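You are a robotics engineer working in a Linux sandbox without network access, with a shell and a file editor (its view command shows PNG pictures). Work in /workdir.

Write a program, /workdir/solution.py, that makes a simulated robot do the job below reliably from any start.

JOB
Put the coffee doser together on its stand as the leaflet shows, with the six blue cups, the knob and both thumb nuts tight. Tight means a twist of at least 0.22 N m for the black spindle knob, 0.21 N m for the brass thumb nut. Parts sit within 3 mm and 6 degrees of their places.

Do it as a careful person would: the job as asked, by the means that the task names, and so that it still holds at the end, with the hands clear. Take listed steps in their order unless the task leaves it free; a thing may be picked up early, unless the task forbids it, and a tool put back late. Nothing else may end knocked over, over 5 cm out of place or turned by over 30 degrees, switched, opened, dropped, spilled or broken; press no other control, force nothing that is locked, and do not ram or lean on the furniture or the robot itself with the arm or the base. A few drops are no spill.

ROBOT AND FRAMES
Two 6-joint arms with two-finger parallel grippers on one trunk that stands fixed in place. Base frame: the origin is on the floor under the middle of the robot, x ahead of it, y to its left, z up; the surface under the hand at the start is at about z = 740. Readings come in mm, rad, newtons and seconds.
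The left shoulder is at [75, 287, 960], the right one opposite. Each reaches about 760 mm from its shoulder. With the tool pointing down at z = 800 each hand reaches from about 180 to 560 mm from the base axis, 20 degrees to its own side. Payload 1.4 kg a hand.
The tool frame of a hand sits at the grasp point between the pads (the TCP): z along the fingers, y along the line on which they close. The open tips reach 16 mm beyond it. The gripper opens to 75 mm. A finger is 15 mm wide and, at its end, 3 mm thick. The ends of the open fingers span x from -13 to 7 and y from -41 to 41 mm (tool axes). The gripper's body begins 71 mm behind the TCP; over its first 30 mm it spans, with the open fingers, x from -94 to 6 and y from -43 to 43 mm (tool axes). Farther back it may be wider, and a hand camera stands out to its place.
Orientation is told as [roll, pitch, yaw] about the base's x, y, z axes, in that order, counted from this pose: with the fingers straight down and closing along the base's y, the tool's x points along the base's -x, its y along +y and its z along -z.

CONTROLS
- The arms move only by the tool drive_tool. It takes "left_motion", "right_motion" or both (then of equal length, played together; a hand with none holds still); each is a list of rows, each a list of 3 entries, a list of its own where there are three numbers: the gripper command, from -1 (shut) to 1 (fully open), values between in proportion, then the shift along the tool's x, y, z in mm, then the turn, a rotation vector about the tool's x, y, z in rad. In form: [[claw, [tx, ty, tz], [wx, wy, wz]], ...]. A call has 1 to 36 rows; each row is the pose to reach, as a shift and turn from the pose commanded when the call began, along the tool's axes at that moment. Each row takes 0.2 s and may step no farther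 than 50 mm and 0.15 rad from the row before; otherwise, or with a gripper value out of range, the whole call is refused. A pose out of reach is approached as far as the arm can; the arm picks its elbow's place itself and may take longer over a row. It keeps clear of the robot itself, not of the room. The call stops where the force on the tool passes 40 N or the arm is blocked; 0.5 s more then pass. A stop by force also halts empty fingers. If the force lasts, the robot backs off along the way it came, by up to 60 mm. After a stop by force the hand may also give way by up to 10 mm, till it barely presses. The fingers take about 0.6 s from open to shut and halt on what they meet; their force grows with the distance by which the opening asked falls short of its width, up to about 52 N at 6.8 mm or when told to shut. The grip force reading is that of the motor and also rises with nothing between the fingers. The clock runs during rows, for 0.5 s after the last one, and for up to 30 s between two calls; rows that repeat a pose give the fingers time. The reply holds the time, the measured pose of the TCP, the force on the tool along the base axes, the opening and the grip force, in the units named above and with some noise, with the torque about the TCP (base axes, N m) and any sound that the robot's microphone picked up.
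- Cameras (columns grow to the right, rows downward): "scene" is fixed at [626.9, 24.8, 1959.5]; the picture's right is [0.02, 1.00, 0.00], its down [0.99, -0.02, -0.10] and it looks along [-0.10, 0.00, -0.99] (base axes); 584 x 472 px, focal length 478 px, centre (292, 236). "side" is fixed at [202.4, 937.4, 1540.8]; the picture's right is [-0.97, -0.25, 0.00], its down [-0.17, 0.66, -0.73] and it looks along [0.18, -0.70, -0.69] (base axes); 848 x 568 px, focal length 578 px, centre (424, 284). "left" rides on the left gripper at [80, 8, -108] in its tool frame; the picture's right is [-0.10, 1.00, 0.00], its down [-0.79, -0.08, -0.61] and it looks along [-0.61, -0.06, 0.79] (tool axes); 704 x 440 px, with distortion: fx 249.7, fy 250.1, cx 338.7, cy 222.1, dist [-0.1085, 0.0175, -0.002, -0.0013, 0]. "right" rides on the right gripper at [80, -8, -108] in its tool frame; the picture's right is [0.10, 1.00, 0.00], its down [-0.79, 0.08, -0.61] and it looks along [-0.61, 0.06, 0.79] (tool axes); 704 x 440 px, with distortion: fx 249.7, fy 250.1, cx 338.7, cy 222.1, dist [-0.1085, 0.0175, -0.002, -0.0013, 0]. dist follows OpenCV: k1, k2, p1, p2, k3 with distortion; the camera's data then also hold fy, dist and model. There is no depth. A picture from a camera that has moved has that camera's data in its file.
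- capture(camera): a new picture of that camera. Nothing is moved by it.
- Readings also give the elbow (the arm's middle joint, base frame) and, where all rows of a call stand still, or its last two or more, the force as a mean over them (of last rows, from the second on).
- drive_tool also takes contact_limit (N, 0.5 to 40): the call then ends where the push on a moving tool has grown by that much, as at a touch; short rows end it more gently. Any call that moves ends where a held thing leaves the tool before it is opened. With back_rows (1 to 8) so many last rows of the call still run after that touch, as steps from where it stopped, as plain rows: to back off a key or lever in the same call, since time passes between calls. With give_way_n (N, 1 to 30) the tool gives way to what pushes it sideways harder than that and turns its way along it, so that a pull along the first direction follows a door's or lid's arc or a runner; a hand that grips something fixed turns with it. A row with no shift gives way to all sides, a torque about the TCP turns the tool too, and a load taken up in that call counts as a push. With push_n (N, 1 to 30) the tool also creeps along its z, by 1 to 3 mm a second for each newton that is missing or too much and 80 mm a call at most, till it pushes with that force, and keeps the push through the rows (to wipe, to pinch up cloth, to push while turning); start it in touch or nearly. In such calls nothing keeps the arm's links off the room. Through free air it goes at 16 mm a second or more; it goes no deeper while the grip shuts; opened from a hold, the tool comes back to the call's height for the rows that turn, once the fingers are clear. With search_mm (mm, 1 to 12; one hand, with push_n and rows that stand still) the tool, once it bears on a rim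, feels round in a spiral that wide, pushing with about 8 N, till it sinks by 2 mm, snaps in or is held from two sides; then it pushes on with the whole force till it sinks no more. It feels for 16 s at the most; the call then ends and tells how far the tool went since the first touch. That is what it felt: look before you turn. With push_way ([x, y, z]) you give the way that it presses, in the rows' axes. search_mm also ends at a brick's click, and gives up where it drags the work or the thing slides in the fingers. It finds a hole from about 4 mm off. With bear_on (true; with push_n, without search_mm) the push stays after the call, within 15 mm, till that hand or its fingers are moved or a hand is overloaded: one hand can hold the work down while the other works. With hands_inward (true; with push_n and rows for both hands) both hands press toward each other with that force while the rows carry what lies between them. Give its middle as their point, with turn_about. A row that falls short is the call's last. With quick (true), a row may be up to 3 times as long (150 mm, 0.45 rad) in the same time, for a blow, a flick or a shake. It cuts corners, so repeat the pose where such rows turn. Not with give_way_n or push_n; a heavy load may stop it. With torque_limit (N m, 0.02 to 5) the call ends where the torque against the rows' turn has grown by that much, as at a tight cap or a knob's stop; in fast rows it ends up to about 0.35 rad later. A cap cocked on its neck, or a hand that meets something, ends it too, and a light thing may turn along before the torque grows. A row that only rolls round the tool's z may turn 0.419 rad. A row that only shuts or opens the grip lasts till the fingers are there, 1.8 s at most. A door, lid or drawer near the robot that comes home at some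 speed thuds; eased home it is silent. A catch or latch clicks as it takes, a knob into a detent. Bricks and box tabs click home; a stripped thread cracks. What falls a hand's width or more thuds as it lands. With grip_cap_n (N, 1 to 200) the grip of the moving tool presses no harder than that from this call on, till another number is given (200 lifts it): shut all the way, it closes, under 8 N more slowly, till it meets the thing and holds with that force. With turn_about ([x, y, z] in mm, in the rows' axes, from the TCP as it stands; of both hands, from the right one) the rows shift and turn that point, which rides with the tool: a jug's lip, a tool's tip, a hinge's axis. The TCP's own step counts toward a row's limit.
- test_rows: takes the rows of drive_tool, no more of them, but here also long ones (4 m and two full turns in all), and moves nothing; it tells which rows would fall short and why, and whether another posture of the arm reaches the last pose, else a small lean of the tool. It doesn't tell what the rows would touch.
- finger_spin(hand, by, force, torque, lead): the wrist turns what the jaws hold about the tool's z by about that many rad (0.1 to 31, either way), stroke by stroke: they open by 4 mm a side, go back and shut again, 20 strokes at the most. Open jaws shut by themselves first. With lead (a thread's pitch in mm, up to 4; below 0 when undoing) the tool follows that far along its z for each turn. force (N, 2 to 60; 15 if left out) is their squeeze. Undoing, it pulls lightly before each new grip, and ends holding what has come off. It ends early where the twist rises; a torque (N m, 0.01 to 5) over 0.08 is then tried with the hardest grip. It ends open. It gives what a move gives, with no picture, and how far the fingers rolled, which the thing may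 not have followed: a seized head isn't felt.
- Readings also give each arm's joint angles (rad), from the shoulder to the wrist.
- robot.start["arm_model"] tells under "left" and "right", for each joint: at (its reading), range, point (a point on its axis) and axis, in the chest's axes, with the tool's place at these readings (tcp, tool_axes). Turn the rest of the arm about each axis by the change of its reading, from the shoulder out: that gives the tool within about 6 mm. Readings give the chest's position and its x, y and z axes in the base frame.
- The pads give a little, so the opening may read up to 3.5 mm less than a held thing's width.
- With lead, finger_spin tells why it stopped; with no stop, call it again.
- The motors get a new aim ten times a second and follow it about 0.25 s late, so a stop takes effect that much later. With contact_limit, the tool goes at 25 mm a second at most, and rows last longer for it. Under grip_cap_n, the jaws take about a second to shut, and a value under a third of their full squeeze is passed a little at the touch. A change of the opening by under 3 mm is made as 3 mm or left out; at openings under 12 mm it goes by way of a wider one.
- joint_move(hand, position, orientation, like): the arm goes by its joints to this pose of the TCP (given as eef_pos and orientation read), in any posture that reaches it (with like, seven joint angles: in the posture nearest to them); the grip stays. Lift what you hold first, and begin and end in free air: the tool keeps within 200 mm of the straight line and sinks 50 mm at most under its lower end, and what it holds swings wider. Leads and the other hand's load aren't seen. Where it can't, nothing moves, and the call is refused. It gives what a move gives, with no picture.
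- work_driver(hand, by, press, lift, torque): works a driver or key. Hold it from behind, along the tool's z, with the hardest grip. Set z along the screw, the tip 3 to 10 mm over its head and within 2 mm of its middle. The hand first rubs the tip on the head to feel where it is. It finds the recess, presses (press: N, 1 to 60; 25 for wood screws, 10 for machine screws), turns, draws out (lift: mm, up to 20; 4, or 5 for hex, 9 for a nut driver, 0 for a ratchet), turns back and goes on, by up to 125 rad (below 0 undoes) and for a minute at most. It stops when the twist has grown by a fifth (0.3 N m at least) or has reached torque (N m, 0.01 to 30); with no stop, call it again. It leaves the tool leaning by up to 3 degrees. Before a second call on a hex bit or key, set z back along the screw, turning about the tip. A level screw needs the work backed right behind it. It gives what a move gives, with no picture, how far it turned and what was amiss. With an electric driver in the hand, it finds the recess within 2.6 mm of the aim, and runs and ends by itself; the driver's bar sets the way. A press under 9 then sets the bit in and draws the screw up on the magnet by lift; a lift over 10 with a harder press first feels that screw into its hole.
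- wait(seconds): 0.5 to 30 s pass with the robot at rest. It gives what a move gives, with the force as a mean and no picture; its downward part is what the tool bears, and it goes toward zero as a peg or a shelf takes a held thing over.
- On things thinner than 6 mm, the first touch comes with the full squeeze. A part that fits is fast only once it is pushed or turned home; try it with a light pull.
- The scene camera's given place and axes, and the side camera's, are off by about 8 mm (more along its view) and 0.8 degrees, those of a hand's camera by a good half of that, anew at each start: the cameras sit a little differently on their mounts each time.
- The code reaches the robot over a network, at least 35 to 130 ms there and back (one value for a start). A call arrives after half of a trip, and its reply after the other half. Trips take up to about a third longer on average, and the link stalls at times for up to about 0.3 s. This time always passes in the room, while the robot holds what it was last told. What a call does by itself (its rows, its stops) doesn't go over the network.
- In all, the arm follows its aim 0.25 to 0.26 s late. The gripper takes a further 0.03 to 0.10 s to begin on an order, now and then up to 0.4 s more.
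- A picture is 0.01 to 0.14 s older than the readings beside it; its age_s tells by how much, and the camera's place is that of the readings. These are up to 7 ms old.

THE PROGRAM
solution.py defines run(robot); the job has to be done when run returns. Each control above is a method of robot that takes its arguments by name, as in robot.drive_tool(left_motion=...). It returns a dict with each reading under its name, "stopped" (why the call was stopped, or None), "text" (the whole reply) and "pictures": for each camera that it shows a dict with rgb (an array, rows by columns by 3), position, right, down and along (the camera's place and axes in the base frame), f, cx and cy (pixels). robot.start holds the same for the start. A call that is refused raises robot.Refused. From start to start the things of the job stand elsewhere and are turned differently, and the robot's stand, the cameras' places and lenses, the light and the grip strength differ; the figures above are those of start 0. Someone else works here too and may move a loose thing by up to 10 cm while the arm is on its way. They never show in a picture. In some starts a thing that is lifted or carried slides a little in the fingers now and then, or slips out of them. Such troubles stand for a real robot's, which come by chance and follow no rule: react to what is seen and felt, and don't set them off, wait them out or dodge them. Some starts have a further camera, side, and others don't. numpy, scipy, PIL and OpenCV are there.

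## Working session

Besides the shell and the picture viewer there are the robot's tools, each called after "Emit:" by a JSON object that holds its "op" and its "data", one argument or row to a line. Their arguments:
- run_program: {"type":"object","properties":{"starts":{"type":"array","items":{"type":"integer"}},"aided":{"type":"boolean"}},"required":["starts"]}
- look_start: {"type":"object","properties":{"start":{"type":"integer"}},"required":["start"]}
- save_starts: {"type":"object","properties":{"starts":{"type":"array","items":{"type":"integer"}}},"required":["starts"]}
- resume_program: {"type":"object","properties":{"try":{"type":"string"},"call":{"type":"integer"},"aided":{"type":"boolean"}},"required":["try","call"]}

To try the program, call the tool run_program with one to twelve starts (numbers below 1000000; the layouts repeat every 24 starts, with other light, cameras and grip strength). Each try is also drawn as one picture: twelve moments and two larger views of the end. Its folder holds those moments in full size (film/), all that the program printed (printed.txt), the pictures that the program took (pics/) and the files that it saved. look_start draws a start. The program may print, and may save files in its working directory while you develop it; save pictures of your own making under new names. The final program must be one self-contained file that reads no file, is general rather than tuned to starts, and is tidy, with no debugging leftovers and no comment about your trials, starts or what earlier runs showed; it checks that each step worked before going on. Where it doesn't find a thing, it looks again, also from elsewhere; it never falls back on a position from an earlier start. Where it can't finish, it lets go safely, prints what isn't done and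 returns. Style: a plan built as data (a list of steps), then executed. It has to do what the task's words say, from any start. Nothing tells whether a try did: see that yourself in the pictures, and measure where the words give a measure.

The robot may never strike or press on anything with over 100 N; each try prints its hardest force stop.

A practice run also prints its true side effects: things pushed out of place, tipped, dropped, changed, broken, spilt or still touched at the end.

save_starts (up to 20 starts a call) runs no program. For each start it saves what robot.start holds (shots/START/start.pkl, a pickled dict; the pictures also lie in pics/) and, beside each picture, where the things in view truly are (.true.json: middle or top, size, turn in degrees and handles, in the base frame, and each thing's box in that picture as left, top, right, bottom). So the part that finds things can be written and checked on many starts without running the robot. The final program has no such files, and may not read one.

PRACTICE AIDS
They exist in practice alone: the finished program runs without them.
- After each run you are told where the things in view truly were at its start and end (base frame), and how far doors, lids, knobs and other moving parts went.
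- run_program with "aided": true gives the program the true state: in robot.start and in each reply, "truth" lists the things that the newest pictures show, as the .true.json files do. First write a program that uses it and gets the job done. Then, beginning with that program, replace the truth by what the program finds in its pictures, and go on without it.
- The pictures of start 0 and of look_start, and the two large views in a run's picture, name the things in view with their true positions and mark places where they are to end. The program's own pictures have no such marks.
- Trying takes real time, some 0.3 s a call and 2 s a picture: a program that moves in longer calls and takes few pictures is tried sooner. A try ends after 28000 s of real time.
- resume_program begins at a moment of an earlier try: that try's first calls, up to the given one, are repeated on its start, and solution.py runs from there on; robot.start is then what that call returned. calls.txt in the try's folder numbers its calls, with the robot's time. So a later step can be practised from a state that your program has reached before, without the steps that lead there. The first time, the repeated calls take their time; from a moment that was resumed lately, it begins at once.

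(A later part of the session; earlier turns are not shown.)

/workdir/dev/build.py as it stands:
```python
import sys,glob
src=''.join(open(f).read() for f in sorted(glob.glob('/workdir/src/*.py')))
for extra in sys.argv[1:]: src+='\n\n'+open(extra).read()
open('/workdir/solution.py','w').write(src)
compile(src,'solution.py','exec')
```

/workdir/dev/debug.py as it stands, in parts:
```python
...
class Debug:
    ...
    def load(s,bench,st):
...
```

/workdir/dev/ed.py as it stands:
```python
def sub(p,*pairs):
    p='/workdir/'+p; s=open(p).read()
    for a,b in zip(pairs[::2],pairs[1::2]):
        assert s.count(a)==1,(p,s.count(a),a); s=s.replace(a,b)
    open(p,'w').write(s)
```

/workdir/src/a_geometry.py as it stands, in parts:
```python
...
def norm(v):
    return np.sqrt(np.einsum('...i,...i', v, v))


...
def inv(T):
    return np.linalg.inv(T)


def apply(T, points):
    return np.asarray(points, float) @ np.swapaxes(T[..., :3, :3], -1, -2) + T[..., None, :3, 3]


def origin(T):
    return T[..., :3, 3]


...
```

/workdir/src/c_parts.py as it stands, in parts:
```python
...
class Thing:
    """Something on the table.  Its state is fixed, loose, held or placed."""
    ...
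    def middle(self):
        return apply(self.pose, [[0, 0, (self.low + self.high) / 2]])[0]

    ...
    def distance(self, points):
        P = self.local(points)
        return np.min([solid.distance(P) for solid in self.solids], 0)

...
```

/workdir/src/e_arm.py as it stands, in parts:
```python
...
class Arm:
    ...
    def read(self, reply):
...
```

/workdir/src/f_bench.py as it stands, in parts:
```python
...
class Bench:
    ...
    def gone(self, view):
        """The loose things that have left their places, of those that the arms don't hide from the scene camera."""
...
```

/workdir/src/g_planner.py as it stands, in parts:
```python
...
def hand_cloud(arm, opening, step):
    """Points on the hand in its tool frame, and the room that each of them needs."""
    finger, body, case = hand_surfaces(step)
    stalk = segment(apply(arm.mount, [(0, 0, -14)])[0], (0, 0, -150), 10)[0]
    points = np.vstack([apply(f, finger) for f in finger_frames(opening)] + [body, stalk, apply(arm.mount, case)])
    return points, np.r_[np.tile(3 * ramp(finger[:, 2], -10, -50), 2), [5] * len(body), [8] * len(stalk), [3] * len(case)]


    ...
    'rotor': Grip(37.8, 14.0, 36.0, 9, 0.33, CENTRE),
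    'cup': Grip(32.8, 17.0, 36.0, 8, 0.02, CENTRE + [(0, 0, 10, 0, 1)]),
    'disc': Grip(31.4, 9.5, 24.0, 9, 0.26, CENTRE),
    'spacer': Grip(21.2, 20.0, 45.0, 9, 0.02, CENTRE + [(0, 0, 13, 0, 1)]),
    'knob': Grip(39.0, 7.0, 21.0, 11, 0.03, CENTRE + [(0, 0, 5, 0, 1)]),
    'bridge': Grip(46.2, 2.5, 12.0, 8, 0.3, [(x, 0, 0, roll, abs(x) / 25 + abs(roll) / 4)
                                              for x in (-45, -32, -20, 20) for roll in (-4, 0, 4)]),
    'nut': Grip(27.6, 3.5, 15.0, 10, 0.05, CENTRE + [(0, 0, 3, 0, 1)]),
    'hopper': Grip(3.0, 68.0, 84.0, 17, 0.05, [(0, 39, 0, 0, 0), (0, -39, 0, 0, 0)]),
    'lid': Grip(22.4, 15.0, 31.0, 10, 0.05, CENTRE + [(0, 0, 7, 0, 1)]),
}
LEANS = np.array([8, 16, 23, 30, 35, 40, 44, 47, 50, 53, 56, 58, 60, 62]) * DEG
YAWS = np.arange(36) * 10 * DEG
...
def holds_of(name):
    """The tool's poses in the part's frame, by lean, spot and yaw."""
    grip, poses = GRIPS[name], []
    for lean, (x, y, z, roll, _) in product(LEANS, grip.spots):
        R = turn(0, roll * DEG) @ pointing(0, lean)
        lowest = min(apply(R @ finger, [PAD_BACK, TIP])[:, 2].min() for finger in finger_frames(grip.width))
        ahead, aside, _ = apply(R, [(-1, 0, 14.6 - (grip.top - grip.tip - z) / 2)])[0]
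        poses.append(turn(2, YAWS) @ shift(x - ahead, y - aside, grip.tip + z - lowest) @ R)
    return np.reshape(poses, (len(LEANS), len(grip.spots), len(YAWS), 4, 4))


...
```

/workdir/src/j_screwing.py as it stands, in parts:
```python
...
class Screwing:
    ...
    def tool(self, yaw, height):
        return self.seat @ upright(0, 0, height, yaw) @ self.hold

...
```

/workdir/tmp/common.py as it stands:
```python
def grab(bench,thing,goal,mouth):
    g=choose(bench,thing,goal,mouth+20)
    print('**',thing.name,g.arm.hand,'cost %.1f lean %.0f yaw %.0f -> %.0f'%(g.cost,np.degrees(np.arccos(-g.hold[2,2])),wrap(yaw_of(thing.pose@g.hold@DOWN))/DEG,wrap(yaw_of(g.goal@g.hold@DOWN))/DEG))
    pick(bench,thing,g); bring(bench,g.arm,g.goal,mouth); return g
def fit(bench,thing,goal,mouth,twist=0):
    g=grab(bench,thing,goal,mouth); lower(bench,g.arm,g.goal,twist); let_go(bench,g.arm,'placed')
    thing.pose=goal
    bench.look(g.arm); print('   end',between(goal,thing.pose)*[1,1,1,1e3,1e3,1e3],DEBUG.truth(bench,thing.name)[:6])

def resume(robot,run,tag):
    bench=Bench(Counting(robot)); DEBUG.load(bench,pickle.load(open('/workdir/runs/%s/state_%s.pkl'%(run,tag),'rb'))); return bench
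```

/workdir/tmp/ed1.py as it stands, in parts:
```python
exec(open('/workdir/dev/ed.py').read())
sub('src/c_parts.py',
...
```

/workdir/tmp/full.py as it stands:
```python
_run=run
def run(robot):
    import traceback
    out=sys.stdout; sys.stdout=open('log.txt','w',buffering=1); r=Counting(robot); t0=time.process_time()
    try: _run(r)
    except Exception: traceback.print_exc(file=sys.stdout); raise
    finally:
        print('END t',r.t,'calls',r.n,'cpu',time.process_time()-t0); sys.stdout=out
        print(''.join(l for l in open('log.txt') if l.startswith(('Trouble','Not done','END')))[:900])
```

```bash
cd /workdir; cat tmp/p7.py tmp/scn.py; python3 - <<'EOF'
import pickle,numpy as np
L=pickle.load(open('/workdir/tmp/layouts.pkl','rb'))
for s in (10,18,20):
    print(s,[(n,p[:2,3].round().astype(int).tolist()) for n,p in L[s]])
EOF
```

```text
exec(open('/workdir/tmp/scn.py').read())
for s,name,x in ((10,'nut',680),(18,'knob',702),(14,'nut',657)):
    b=Bench(Fake(s)); b.things=[Thing(n,p) for n,p in LAY[s]]
    t=[t for t in b.all(name) if abs(t.pose[0,3]-x)<3][0]; things=[b.one('stand'),b.one('leaflet')]
    t.pose=shift(*origin(t.pose))
    print(s,name,origin(t.pose),'stand',origin(things[0].pose),'leaflet',origin(things[1].pose))
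    g=GRIPS[name]; H=holds_of(name); rows=[]
    for a in b.arms:
        T=t.pose@H; q=a.joints_for(T); m=a.margin(q); m2=a.margin(a.joints_for(shift(z=25)@T)); own=hold_costs(a,name)
        for i in zip(*np.nonzero((m>-0.03))):
            gaps=clearance(a,q[i][None],g.width+g.room,things)[0]
            rows.append((min(gaps.min()/100,m[i]),a.hand,LEANS[i[0]]/DEG,i[1],wrap(YAWS[i[2]])/DEG,m[i],m2[i],own[i],gaps,q[i]))
    rows.sort(key=lambda r:-r[0])
    for r in rows[:8]: print('  %s lean %.0f spot %d yaw %.0f margin %.2f %.2f own %.1f'%r[1:8],r[8],r[9])
exec(open('/workdir/tmp/off.py').read())
import io,contextlib
LAY=pickle.load(open('/workdir/tmp/layouts.pkl','rb'))
def scenes(parked=True,shots=True):
    if parked:
      for d in sorted(glob.glob('/workdir/runs/019_*')+glob.glob('/workdir/runs/0[3-9]?_*')):
        s=int(d.split('start')[1]); f=sorted(glob.glob(d+'/pics/*_scene.png'))
        if len(f)<2: continue
        f=f[1]; j=json.load(open(f[:-4]+'.json')); v=View({**j,'rgb':np.array(Image.open(f).convert('RGB'))}); v.table_colour=v.measure_table(); yield s,v
    if shots:
      for s in range(44):
        v=View(pickle.load(open(f'/workdir/shots/{s}/start.pkl','rb'))['pictures']['scene']); v.table_colour=v.measure_table(); yield s,v
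def aligned(s,v):
    th=[Thing(n,p) for n,p in LAY[s%24]]
    use=[t for t in th if t.name not in('leaflet','holder','hopper')]
    piv=shift(500,0,740)
    for k in range(2): v.pose=inv(lock_on(v,use,piv,spread(15/(1+k),15/(1+k),10,.005,.005,.012)))@v.pose
    adjust(v,use,{},spread(10,10,10,.01,.01,.01))
    return th
10 [('stand', [518, 4]), ('leaflet', [728, -19]), ('holder', [224, -513]), ('nut', [680, 22]), ('plate', [578, 256]), ('rotor', [373, 220]), ('cup', [465, -458]), ('cup', [366, -211]), ('cup', [387, -25]), ('cup', [296, -418]), ('cup', [374, -422]), ('cup', [292, -84]), ('disc', [515, 399]), ('spacer', [331, -28]), ('spacer', [380, -87]), ('bridge', [529, -179]), ('hopper', [458, -334]), ('lid', [672, -411]), ('knob', [392, 65]), ('nut', [324, 81])]
18 [('stand', [568, 55]), ('leaflet', [770, 20]), ('holder', [629, -235]), ('red cup', [536, -195]), ('nut', [442, 11]), ('plate', [631, 321]), ('rotor', [427, 256]), ('cup', [420, -406]), ('cup', [487, -319]), ('cup', [372, -21]), ('cup', [570, -407]), ('cup', [349, -286]), ('cup', [412, -118]), ('disc', [529, 462]), ('spacer', [403, 128]), ('spacer', [441, 74]), ('bridge', [588, -125]), ('hopper', [628, -235]), ('lid', [784, -313]), ('knob', [702, 78]), ('nut', [310, -21])]
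20 [('stand', [518, 105]), ('leaflet', [737, 149]), ('holder', [579, -186]), ('red cup', [486, -145]), ('plate', [558, 350]), ('rotor', [366, 314]), ('cup', [297, -219]), ('cup', [480, -272]), ('cup', [697, -69]), ('cup', [304, -15]), ('cup', [644, -181]), ('cup', [624, -342]), ('disc', [480, 517]), ('spacer', [358, 41]), ('spacer', [369, 147]), ('bridge', [502, -74]), ('hopper', [664, 74]), ('lid', [453, -353]), ('knob', [331, -127]), ('nut', [305, 57])]
```

View /workdir/shots/18/pics/000_scene.png

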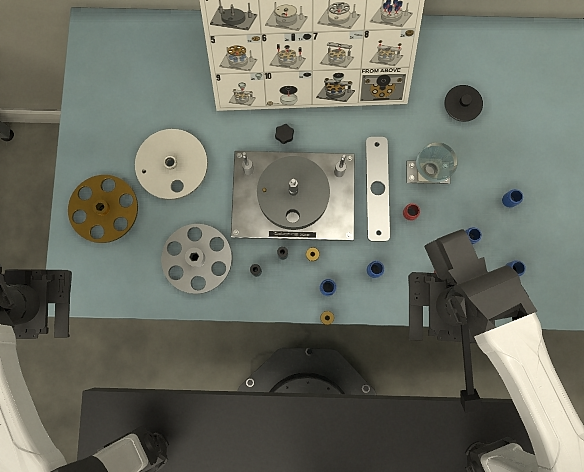

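```bash
cd /workdir; sed -i "s/(14,'nut',657))/(18,'lid',784))/" tmp/p7.py; python3 tmp/p7.py
```

```text
10 nut [679.77  22.12 740.  ] stand [517.63   4.3  740.  ] leaflet [727.72 -19.02 740.  ]
  left lean 50 spot 1 yaw -50 margin 0.06 0.06 own 2.4 [ 6.5  -1.09 20.  ] [ 0.34  1.45  0.52  0.37  1.17 -0.36]
  left lean 50 spot 0 yaw -50 margin 0.04 0.04 own 1.4 [ 3.5  -3.58 18.39] [ 0.34  1.47  0.49  0.38  1.17 -0.36]
  left lean 50 spot 1 yaw -40 margin 0.18 0.18 own 2.4 [ 6.5  -4.16 20.  ] [ 0.37  1.35  0.73  0.22  1.32 -0.22]
  left lean 47 spot 1 yaw -40 margin 0.06 0.05 own 2.2 [ 6.5  -4.41 20.  ] [ 0.37  1.44  0.52  0.39  1.34 -0.22]
  left lean 56 spot 1 yaw -60 margin 0.07 0.08 own 3.1 [-4.42  9.12 19.19] [ 0.3   1.47  0.54  0.31  0.97 -0.48]
  left lean 50 spot 1 yaw -30 margin 0.23 0.23 own 2.4 [ 6.5  -5.15 20.  ] [ 0.4   1.32  0.8   0.15  1.48 -0.08]
  left lean 47 spot 0 yaw -40 margin 0.04 0.04 own 1.2 [ 3.5  -5.3  19.49] [ 0.38  1.46  0.49  0.4   1.34 -0.22]
  left lean 50 spot 0 yaw -40 margin 0.17 0.17 own 1.4 [ 3.5  -5.78 19.79] [ 0.37  1.37  0.71  0.22  1.32 -0.21]
18 knob [702.  78. 740.] stand [568.24  55.45 740.  ] leaflet [770.19  19.78 740.  ]
  left lean 47 spot 1 yaw -30 margin 0.10 0.09 own 2.2 [12.   -3.05 20.  ] [ 0.3   1.39  0.59  0.35  1.41 -0.15]
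  left lean 50 spot 1 yaw -30 margin 0.21 0.21 own 2.4 [12.   -5.42 20.  ] [ 0.3   1.32  0.77  0.19  1.4  -0.15]
  left lean 47 spot 0 yaw -30 margin 0.08 0.07 own 1.2 [ 7.   -5.48 20.  ] [ 0.3   1.42  0.55  0.36  1.41 -0.15]
  left lean 50 spot 0 yaw -30 margin 0.19 0.19 own 1.4 [ 7.   -6.62 20.  ] [ 0.3   1.35  0.74  0.19  1.4  -0.15]
  left lean 53 spot 1 yaw -30 margin 0.29 0.29 own 2.7 [ 9.85 -6.81 20.  ] [ 0.29  1.28  0.9   0.05  1.39 -0.14]
  left lean 50 spot 1 yaw -40 margin 0.13 0.13 own 2.4 [12.   -7.12 20.  ] [ 0.27  1.38  0.64  0.29  1.24 -0.29]
  left lean 56 spot 1 yaw -30 margin 0.35 0.35 own 3.1 [ 1.08 -9.94 20.  ] [ 0.29  1.25  1.   -0.07  1.38 -0.13]
  left lean 47 spot 1 yaw -20 margin 0.14 0.13 own 2.2 [ 12.   -10.37  20.  ] [ 0.33  1.37  0.65  0.3   1.56 -0.01]
18 lid [ 784. -313.  740.] stand [568.24  55.45 740.  ] leaflet [770.19  19.78 740.  ]
  right lean 60 spot 1 yaw 0 margin 0.09 0.10 own 3.6 [-0.56 20.   20.  ] [-0.02  1.47  0.56  0.06  1.55 -0.01]
  right lean 60 spot 1 yaw -10 margin 0.05 0.06 own 3.6 [-0.56 20.   20.  ] [0.02 1.49 0.5  0.1  1.74 0.1 ]
  right lean 60 spot 1 yaw 10 margin 0.03 0.04 own 3.6 [-0.56 20.   20.  ] [-0.06  1.51  0.47  0.13  1.37 -0.12]
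  right lean 58 spot 1 yaw 0 margin -0.03 -0.01 own 3.3 [ 5.25 20.   20.  ] [-0.02  1.54  0.38  0.21  1.55 -0.01]
  right lean 62 spot 1 yaw 10 margin 0.11 0.12 own 3.8 [-6.35 20.   20.  ] [-0.06  1.46  0.6   0.01  1.36 -0.11]
  right lean 62 spot 1 yaw 0 margin 0.15 0.16 own 3.8 [-6.35 20.   20.  ] [-0.02  1.43  0.67 -0.04  1.55 -0.01]
  right lean 62 spot 1 yaw -20 margin -0.01 0.01 own 3.8 [-6.35 20.   20.  ] [0.06 1.55 0.4  0.14 1.93 0.2 ]
  right lean 62 spot 1 yaw -10 margin 0.12 0.14 own 3.8 [-6.35 20.   20.  ] [ 0.02  1.45  0.63 -0.01  1.74  0.09]
```

```bash
cd /workdir; grep -n -A8 "pick knob" runs/023_start0/log.txt | cut -c1-200; cat > tmp/k1.py <<'EOF'
exec(open('/workdir/tmp/off.py').read())
b=load('023_start0','s11'); D=pickle.load(open('/workdir/runs/023_start0/drives.pkl','rb')); L=pickle.load(open('/workdir/runs/023_start0/looks.pkl','rb'))
a=b.arms[0]
for d in D:
    if 379<d['n']<395: print(d['n'],'err',(d['path'][-1]-d['q'])*1e3,'F',d['F'],'q',d['q'])
for l in L:
    if 379<l['n']<395:
        th=[Thing(n,p) for n,p,s in l['things']]; tool=l['pose']@inv(l['mount'])
        near=[t for t in th if norm(t.middle()-origin(tool))<300 and t.name!='knob']
        P,room=hand_cloud(a,l['gap'],4.); W=apply(tool,P); out=[]
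        for t in near:
            dd=t.distance(W); i=dd.argmin()
            if dd[i]<12: out.append('%s %.1f %s'%(t.name,dd[i],P[i].round()))
        print(l['n'],origin(tool),np.degrees(np.arccos(-tool[2,2])),out)
EOF
python3 tmp/k1.py
```

```text
344:** pick knob [657.5 172.8 740. ] left cost 6.9 lean 48 yaw -60 -> -21 [-4.1  7.1 25.5] to [510.7 161.3 861. ] tilt 0 t 797
345-   wide 0.4153588484810195 0.516452556414525
346-   look#381 l d [-4.8 -1.5  1.4] [ 9.4 -9.2 10.6] sta0.44 pla0.54 dis0.51 rot0.46 cup0.63 cup0.58 kno0.46 spa0.66 spa0.70
347-   wide 0.5137104509404368 0.5985109092448061
348-   look#383 l d [-2.3  2.2  1.3] [-3.1 14.1 -2.9] sta0.56 pla0.64 rot0.68 cup0.63 kno0.53 spa0.57
349-   settle 6.295844365452345 [  5.7  -1.6   7.7   0.3 -22.6  -1.4]
350-   gap 39.0 51.8
351-   wide 0.5136812699206035 0.6105011069592555
352-   look#388 l d [ 1.7 -0.1 -0.4] [ 2.2 -2.9 -1.1] sta0.58 pla0.71 rot0.64 kno0.63
380 err [ 1.6   3.18  2.24 -3.2   0.58 -2.5 ] F [-0.2   0.8   0.8  -0.02  0.02  0.01] q [ 0.07  1.29  0.58  0.75  0.9  -0.77]
382 err [ -1.56 -23.57  69.24 -45.    -3.15   5.74] F [1.4  0.   1.1  0.06 0.02 0.  ] q [ 0.07  1.46  0.39  0.79  0.88 -0.79]
389 err [ -0.07 -33.96  50.87 -34.28  -0.62  -0.93] F [ 3.3  -1.3  -1.3  -0.04 -0.01 -0.01] q [ 0.06  1.37  0.47  0.82  0.88 -0.78]
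390 err [-3.01 13.39 -1.12 -0.22 -2.84 -1.02] F [ 3.5   0.4   0.1   0.01  0.07 -0.02] q [ 0.28  0.32  1.92  0.1   1.49 -0.04]
392 err [ -0.08  11.31 -13.4   16.96   7.85  -2.97] F [ 0.1  -0.7   0.9   0.05  0.04  0.05] q [ 0.27  0.35  1.96  0.03  1.47 -0.04]
394 err [ 5.52  8.91 -6.64 10.59  2.13  3.26] F [ 0.3  -0.8   1.9   0.02  0.12  0.02] q [ 0.27  0.37  1.96  0.01  1.48 -0.05]
381 [650.44 179.94 813.2 ] 47.90719057688929 ['disc 3.6 [  8. -53. -49.]']
383 [653.98 182.91 772.97] 47.644953838400205 []
388 [653.41 183.91 760.09] 47.57638727922725 ['stand 6.7 [ -12.  -36. -147.]']
391 [500.59 163.25 911.65] 48.28967947632375 []
393 [500.99 162.16 896.36] 48.83240098566386 []
```

```bash
cd /workdir; sed -n 378,392p runs/023_start0/calls.txt | cut -c1-220; cat > tmp/k1.py <<'EOF'
exec(open('/workdir/tmp/off.py').read())
for run in ('023_start0','023_start1'):
  D=pickle.load(open('/workdir/runs/%s/drives.pkl'%run,'rb'))
  np.set_printoptions(precision=3)
  for d in D:
    if min(d['q'][2],d['path'][:,2].min())<0.6: print(d['n'],d['hand'],'start',d['start'][2].round(3),'path',d['path'][:,2].min().round(3),d['path'][-1,2].round(3),'aim',d['aim'][2].round(3),'q',d['q'][2].round(3),'err',((d['path'][-1]-d['q'])*1e3).round(),len(d['path']))
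EOF
python3 tmp/k1.py
```

```text
378 797.4 s drive_tool
379 797.5 s capture
380 804.2 s drive_tool
381 804.4 s capture
382 808.8 s drive_tool
383 809.0 s capture
384 810.9 s drive_tool
385 812.0 s drive_tool
386 813.0 s drive_tool
387 814.4 s drive_tool
388 814.6 s capture
389 817.7 s drive_tool
390 823.2 s drive_tool
391 823.4 s capture
392 826.0 s drive_tool
380 left start 0.999 path 0.572 0.581 aim 0.589 q 0.578 err [ 2.  3.  2. -3.  1. -2.] 14
382 left start 0.578 path 0.456 0.456 aim 0.45 q 0.387 err [ -2. -24.  69. -45.  -3.   6.] 8
389 left start 0.464 path 0.484 0.517 aim 0.531 q 0.466 err [ -0. -34.  51. -34.  -1.  -1.] 6
390 left start 0.466 path 0.493 1.921 aim 1.935 q 1.922 err [-3. 13. -1. -0. -3. -1.] 13
501 left start 1.108 path 0.588 0.799 aim 0.8 q 0.808 err [  4.  20. -10.   3.   7.  -1.] 26
527 left start 0.958 path 0.576 0.576 aim 0.56 q 0.571 err [ 1. -2.  5. -2.  6. -2.] 13
605 left start 0.988 path 0.607 0.607 aim 0.596 q 0.579 err [  3. -11.  27. -16.  -1.  -0.] 11
427 left start 1.119 path 0.576 0.739 aim 0.748 q 0.773 err [ -1.  22. -34.  18. -11. -15.] 26
```

```bash
cd /workdir; python3 - <<'EOF'
exec(open('/workdir/dev/ed.py').read())
sub('src/g_planner.py',"[5] * len(body), [8] * len(stalk), [3] * len(case)]","[3] * len(body), [6] * len(stalk), [1] * len(case)]",
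"CENTRE + [(0, 0, 10, 0, 1)])","CENTRE + [(0, 0, 10, 0, 1), (0, 0, 18, 0, 4)])",
"CENTRE + [(0, 0, 5, 0, 1)])","CENTRE + [(0, 0, 4, 0, 1), (0, 0, 7.5, 0, 4)])",
"CENTRE + [(0, 0, 3, 0, 1)])","CENTRE + [(0, 0, 3, 0, 1), (0, 0, 5, 0, 4)])",
"CENTRE + [(0, 0, 7, 0, 1)])","CENTRE + [(0, 0, 6, 0, 1), (0, 0, 9.5, 0, 4)])",
"14.6 - (grip.top - grip.tip - z) / 2)","14.6 - max((grip.top - grip.tip - z) / 2, 4.5))",
"56, 58, 60, 62])","56, 58, 60, 62, 64])")
EOF
cat > tmp/short.sh <<'EOF'
sed -E ':a; s/ (pla|rot|cup|dis|spa|kno|nut|hop|lid):[lr][0-3]\/[0-9]+( |$)/ /; ta'
EOF
(for e in 0 -0.07; do timeout 280 python3 tmp/p5.py $e "[10,18,14,22,0]"; done > tmp/o1.txt 2>&1 &) ; for e in 0.07; do timeout 280 python3 tmp/p5.py $e "[10,18,14,22,0]"; done > tmp/o2.txt 2>&1; sleep 240; cat tmp/o1.txt tmp/o2.txt | sh tmp/short.sh
```

```text
10 77s nut:l9/50>(410,530) | [l120/40] bri:r7/53~0,28 [l120/40] [r120/40] 
18 56s | !!knob no hand  [l110/40] bri:r13/53~12,40 [l110/44] [r90/50] lid:r9/60
14 68s spa:l1/35>(270,-135) | cup:r5/60 [l130/23] bri:l6/30~4,38 [l130/30] nut:r6/53 [l110/40] lid:r5/58
22 56s hop:r1/35>(410,-520) | cup:r6/60 [l130/35] bri:l11/35~12,38 [l110/40] [l90/50] hop:r5/64 lid:r2/35>(340,-30) 
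10 39s | [l110/40] bri:r8/53~4,40 [l120/44] !!nut no hand  [r110/44] 
18 31s | !!knob no hand  [l110/47] bri:r14/53~16,53 [l110/50] [r90/56] !!lid no hand 
14 108s bri:r3/23~0,25>(410,-520) nut:r5/53>(620,-485) spa:l1/35>(270,-135) | cup:r7/60 [l130/23] bri:r13/53~12,53 [l130/35] [l110/47] lid:r2/35>(305,-30) 
22 53s hop:r1/35>(410,-520) | cup:r10/64 [l110/35] bri:l13/35~16,38 [l110/47] [l90/53] hop:r1/23>(375,-30) lid:r3/40>(340,-30) 
10 77s nut:l9/50>(410,530) | [l120/40] bri:r7/53~0,28 [l120/40] [r120/40] 
18 57s | !!knob no hand  [l110/40] bri:r13/53~12,40 [l110/44] [r90/50] lid:r9/60
14 68s spa:l1/35>(270,-135) | cup:r5/60 [l130/23] bri:l7/30~4,38 [l130/30] nut:r6/53 [l110/40] lid:r5/58
22 57s hop:r1/35>(410,-520) | cup:r6/60 [l130/35] bri:l11/35~12,38 [l110/40] [l90/50] hop:r5/64 lid:r2/35>(340,-30) 
```

```bash
cd /workdir; python3 dev/build.py dev/debug.py tmp/full.py; python3 -m pyflakes solution.py 2>/dev/null | head
```

```text
(no output)
```

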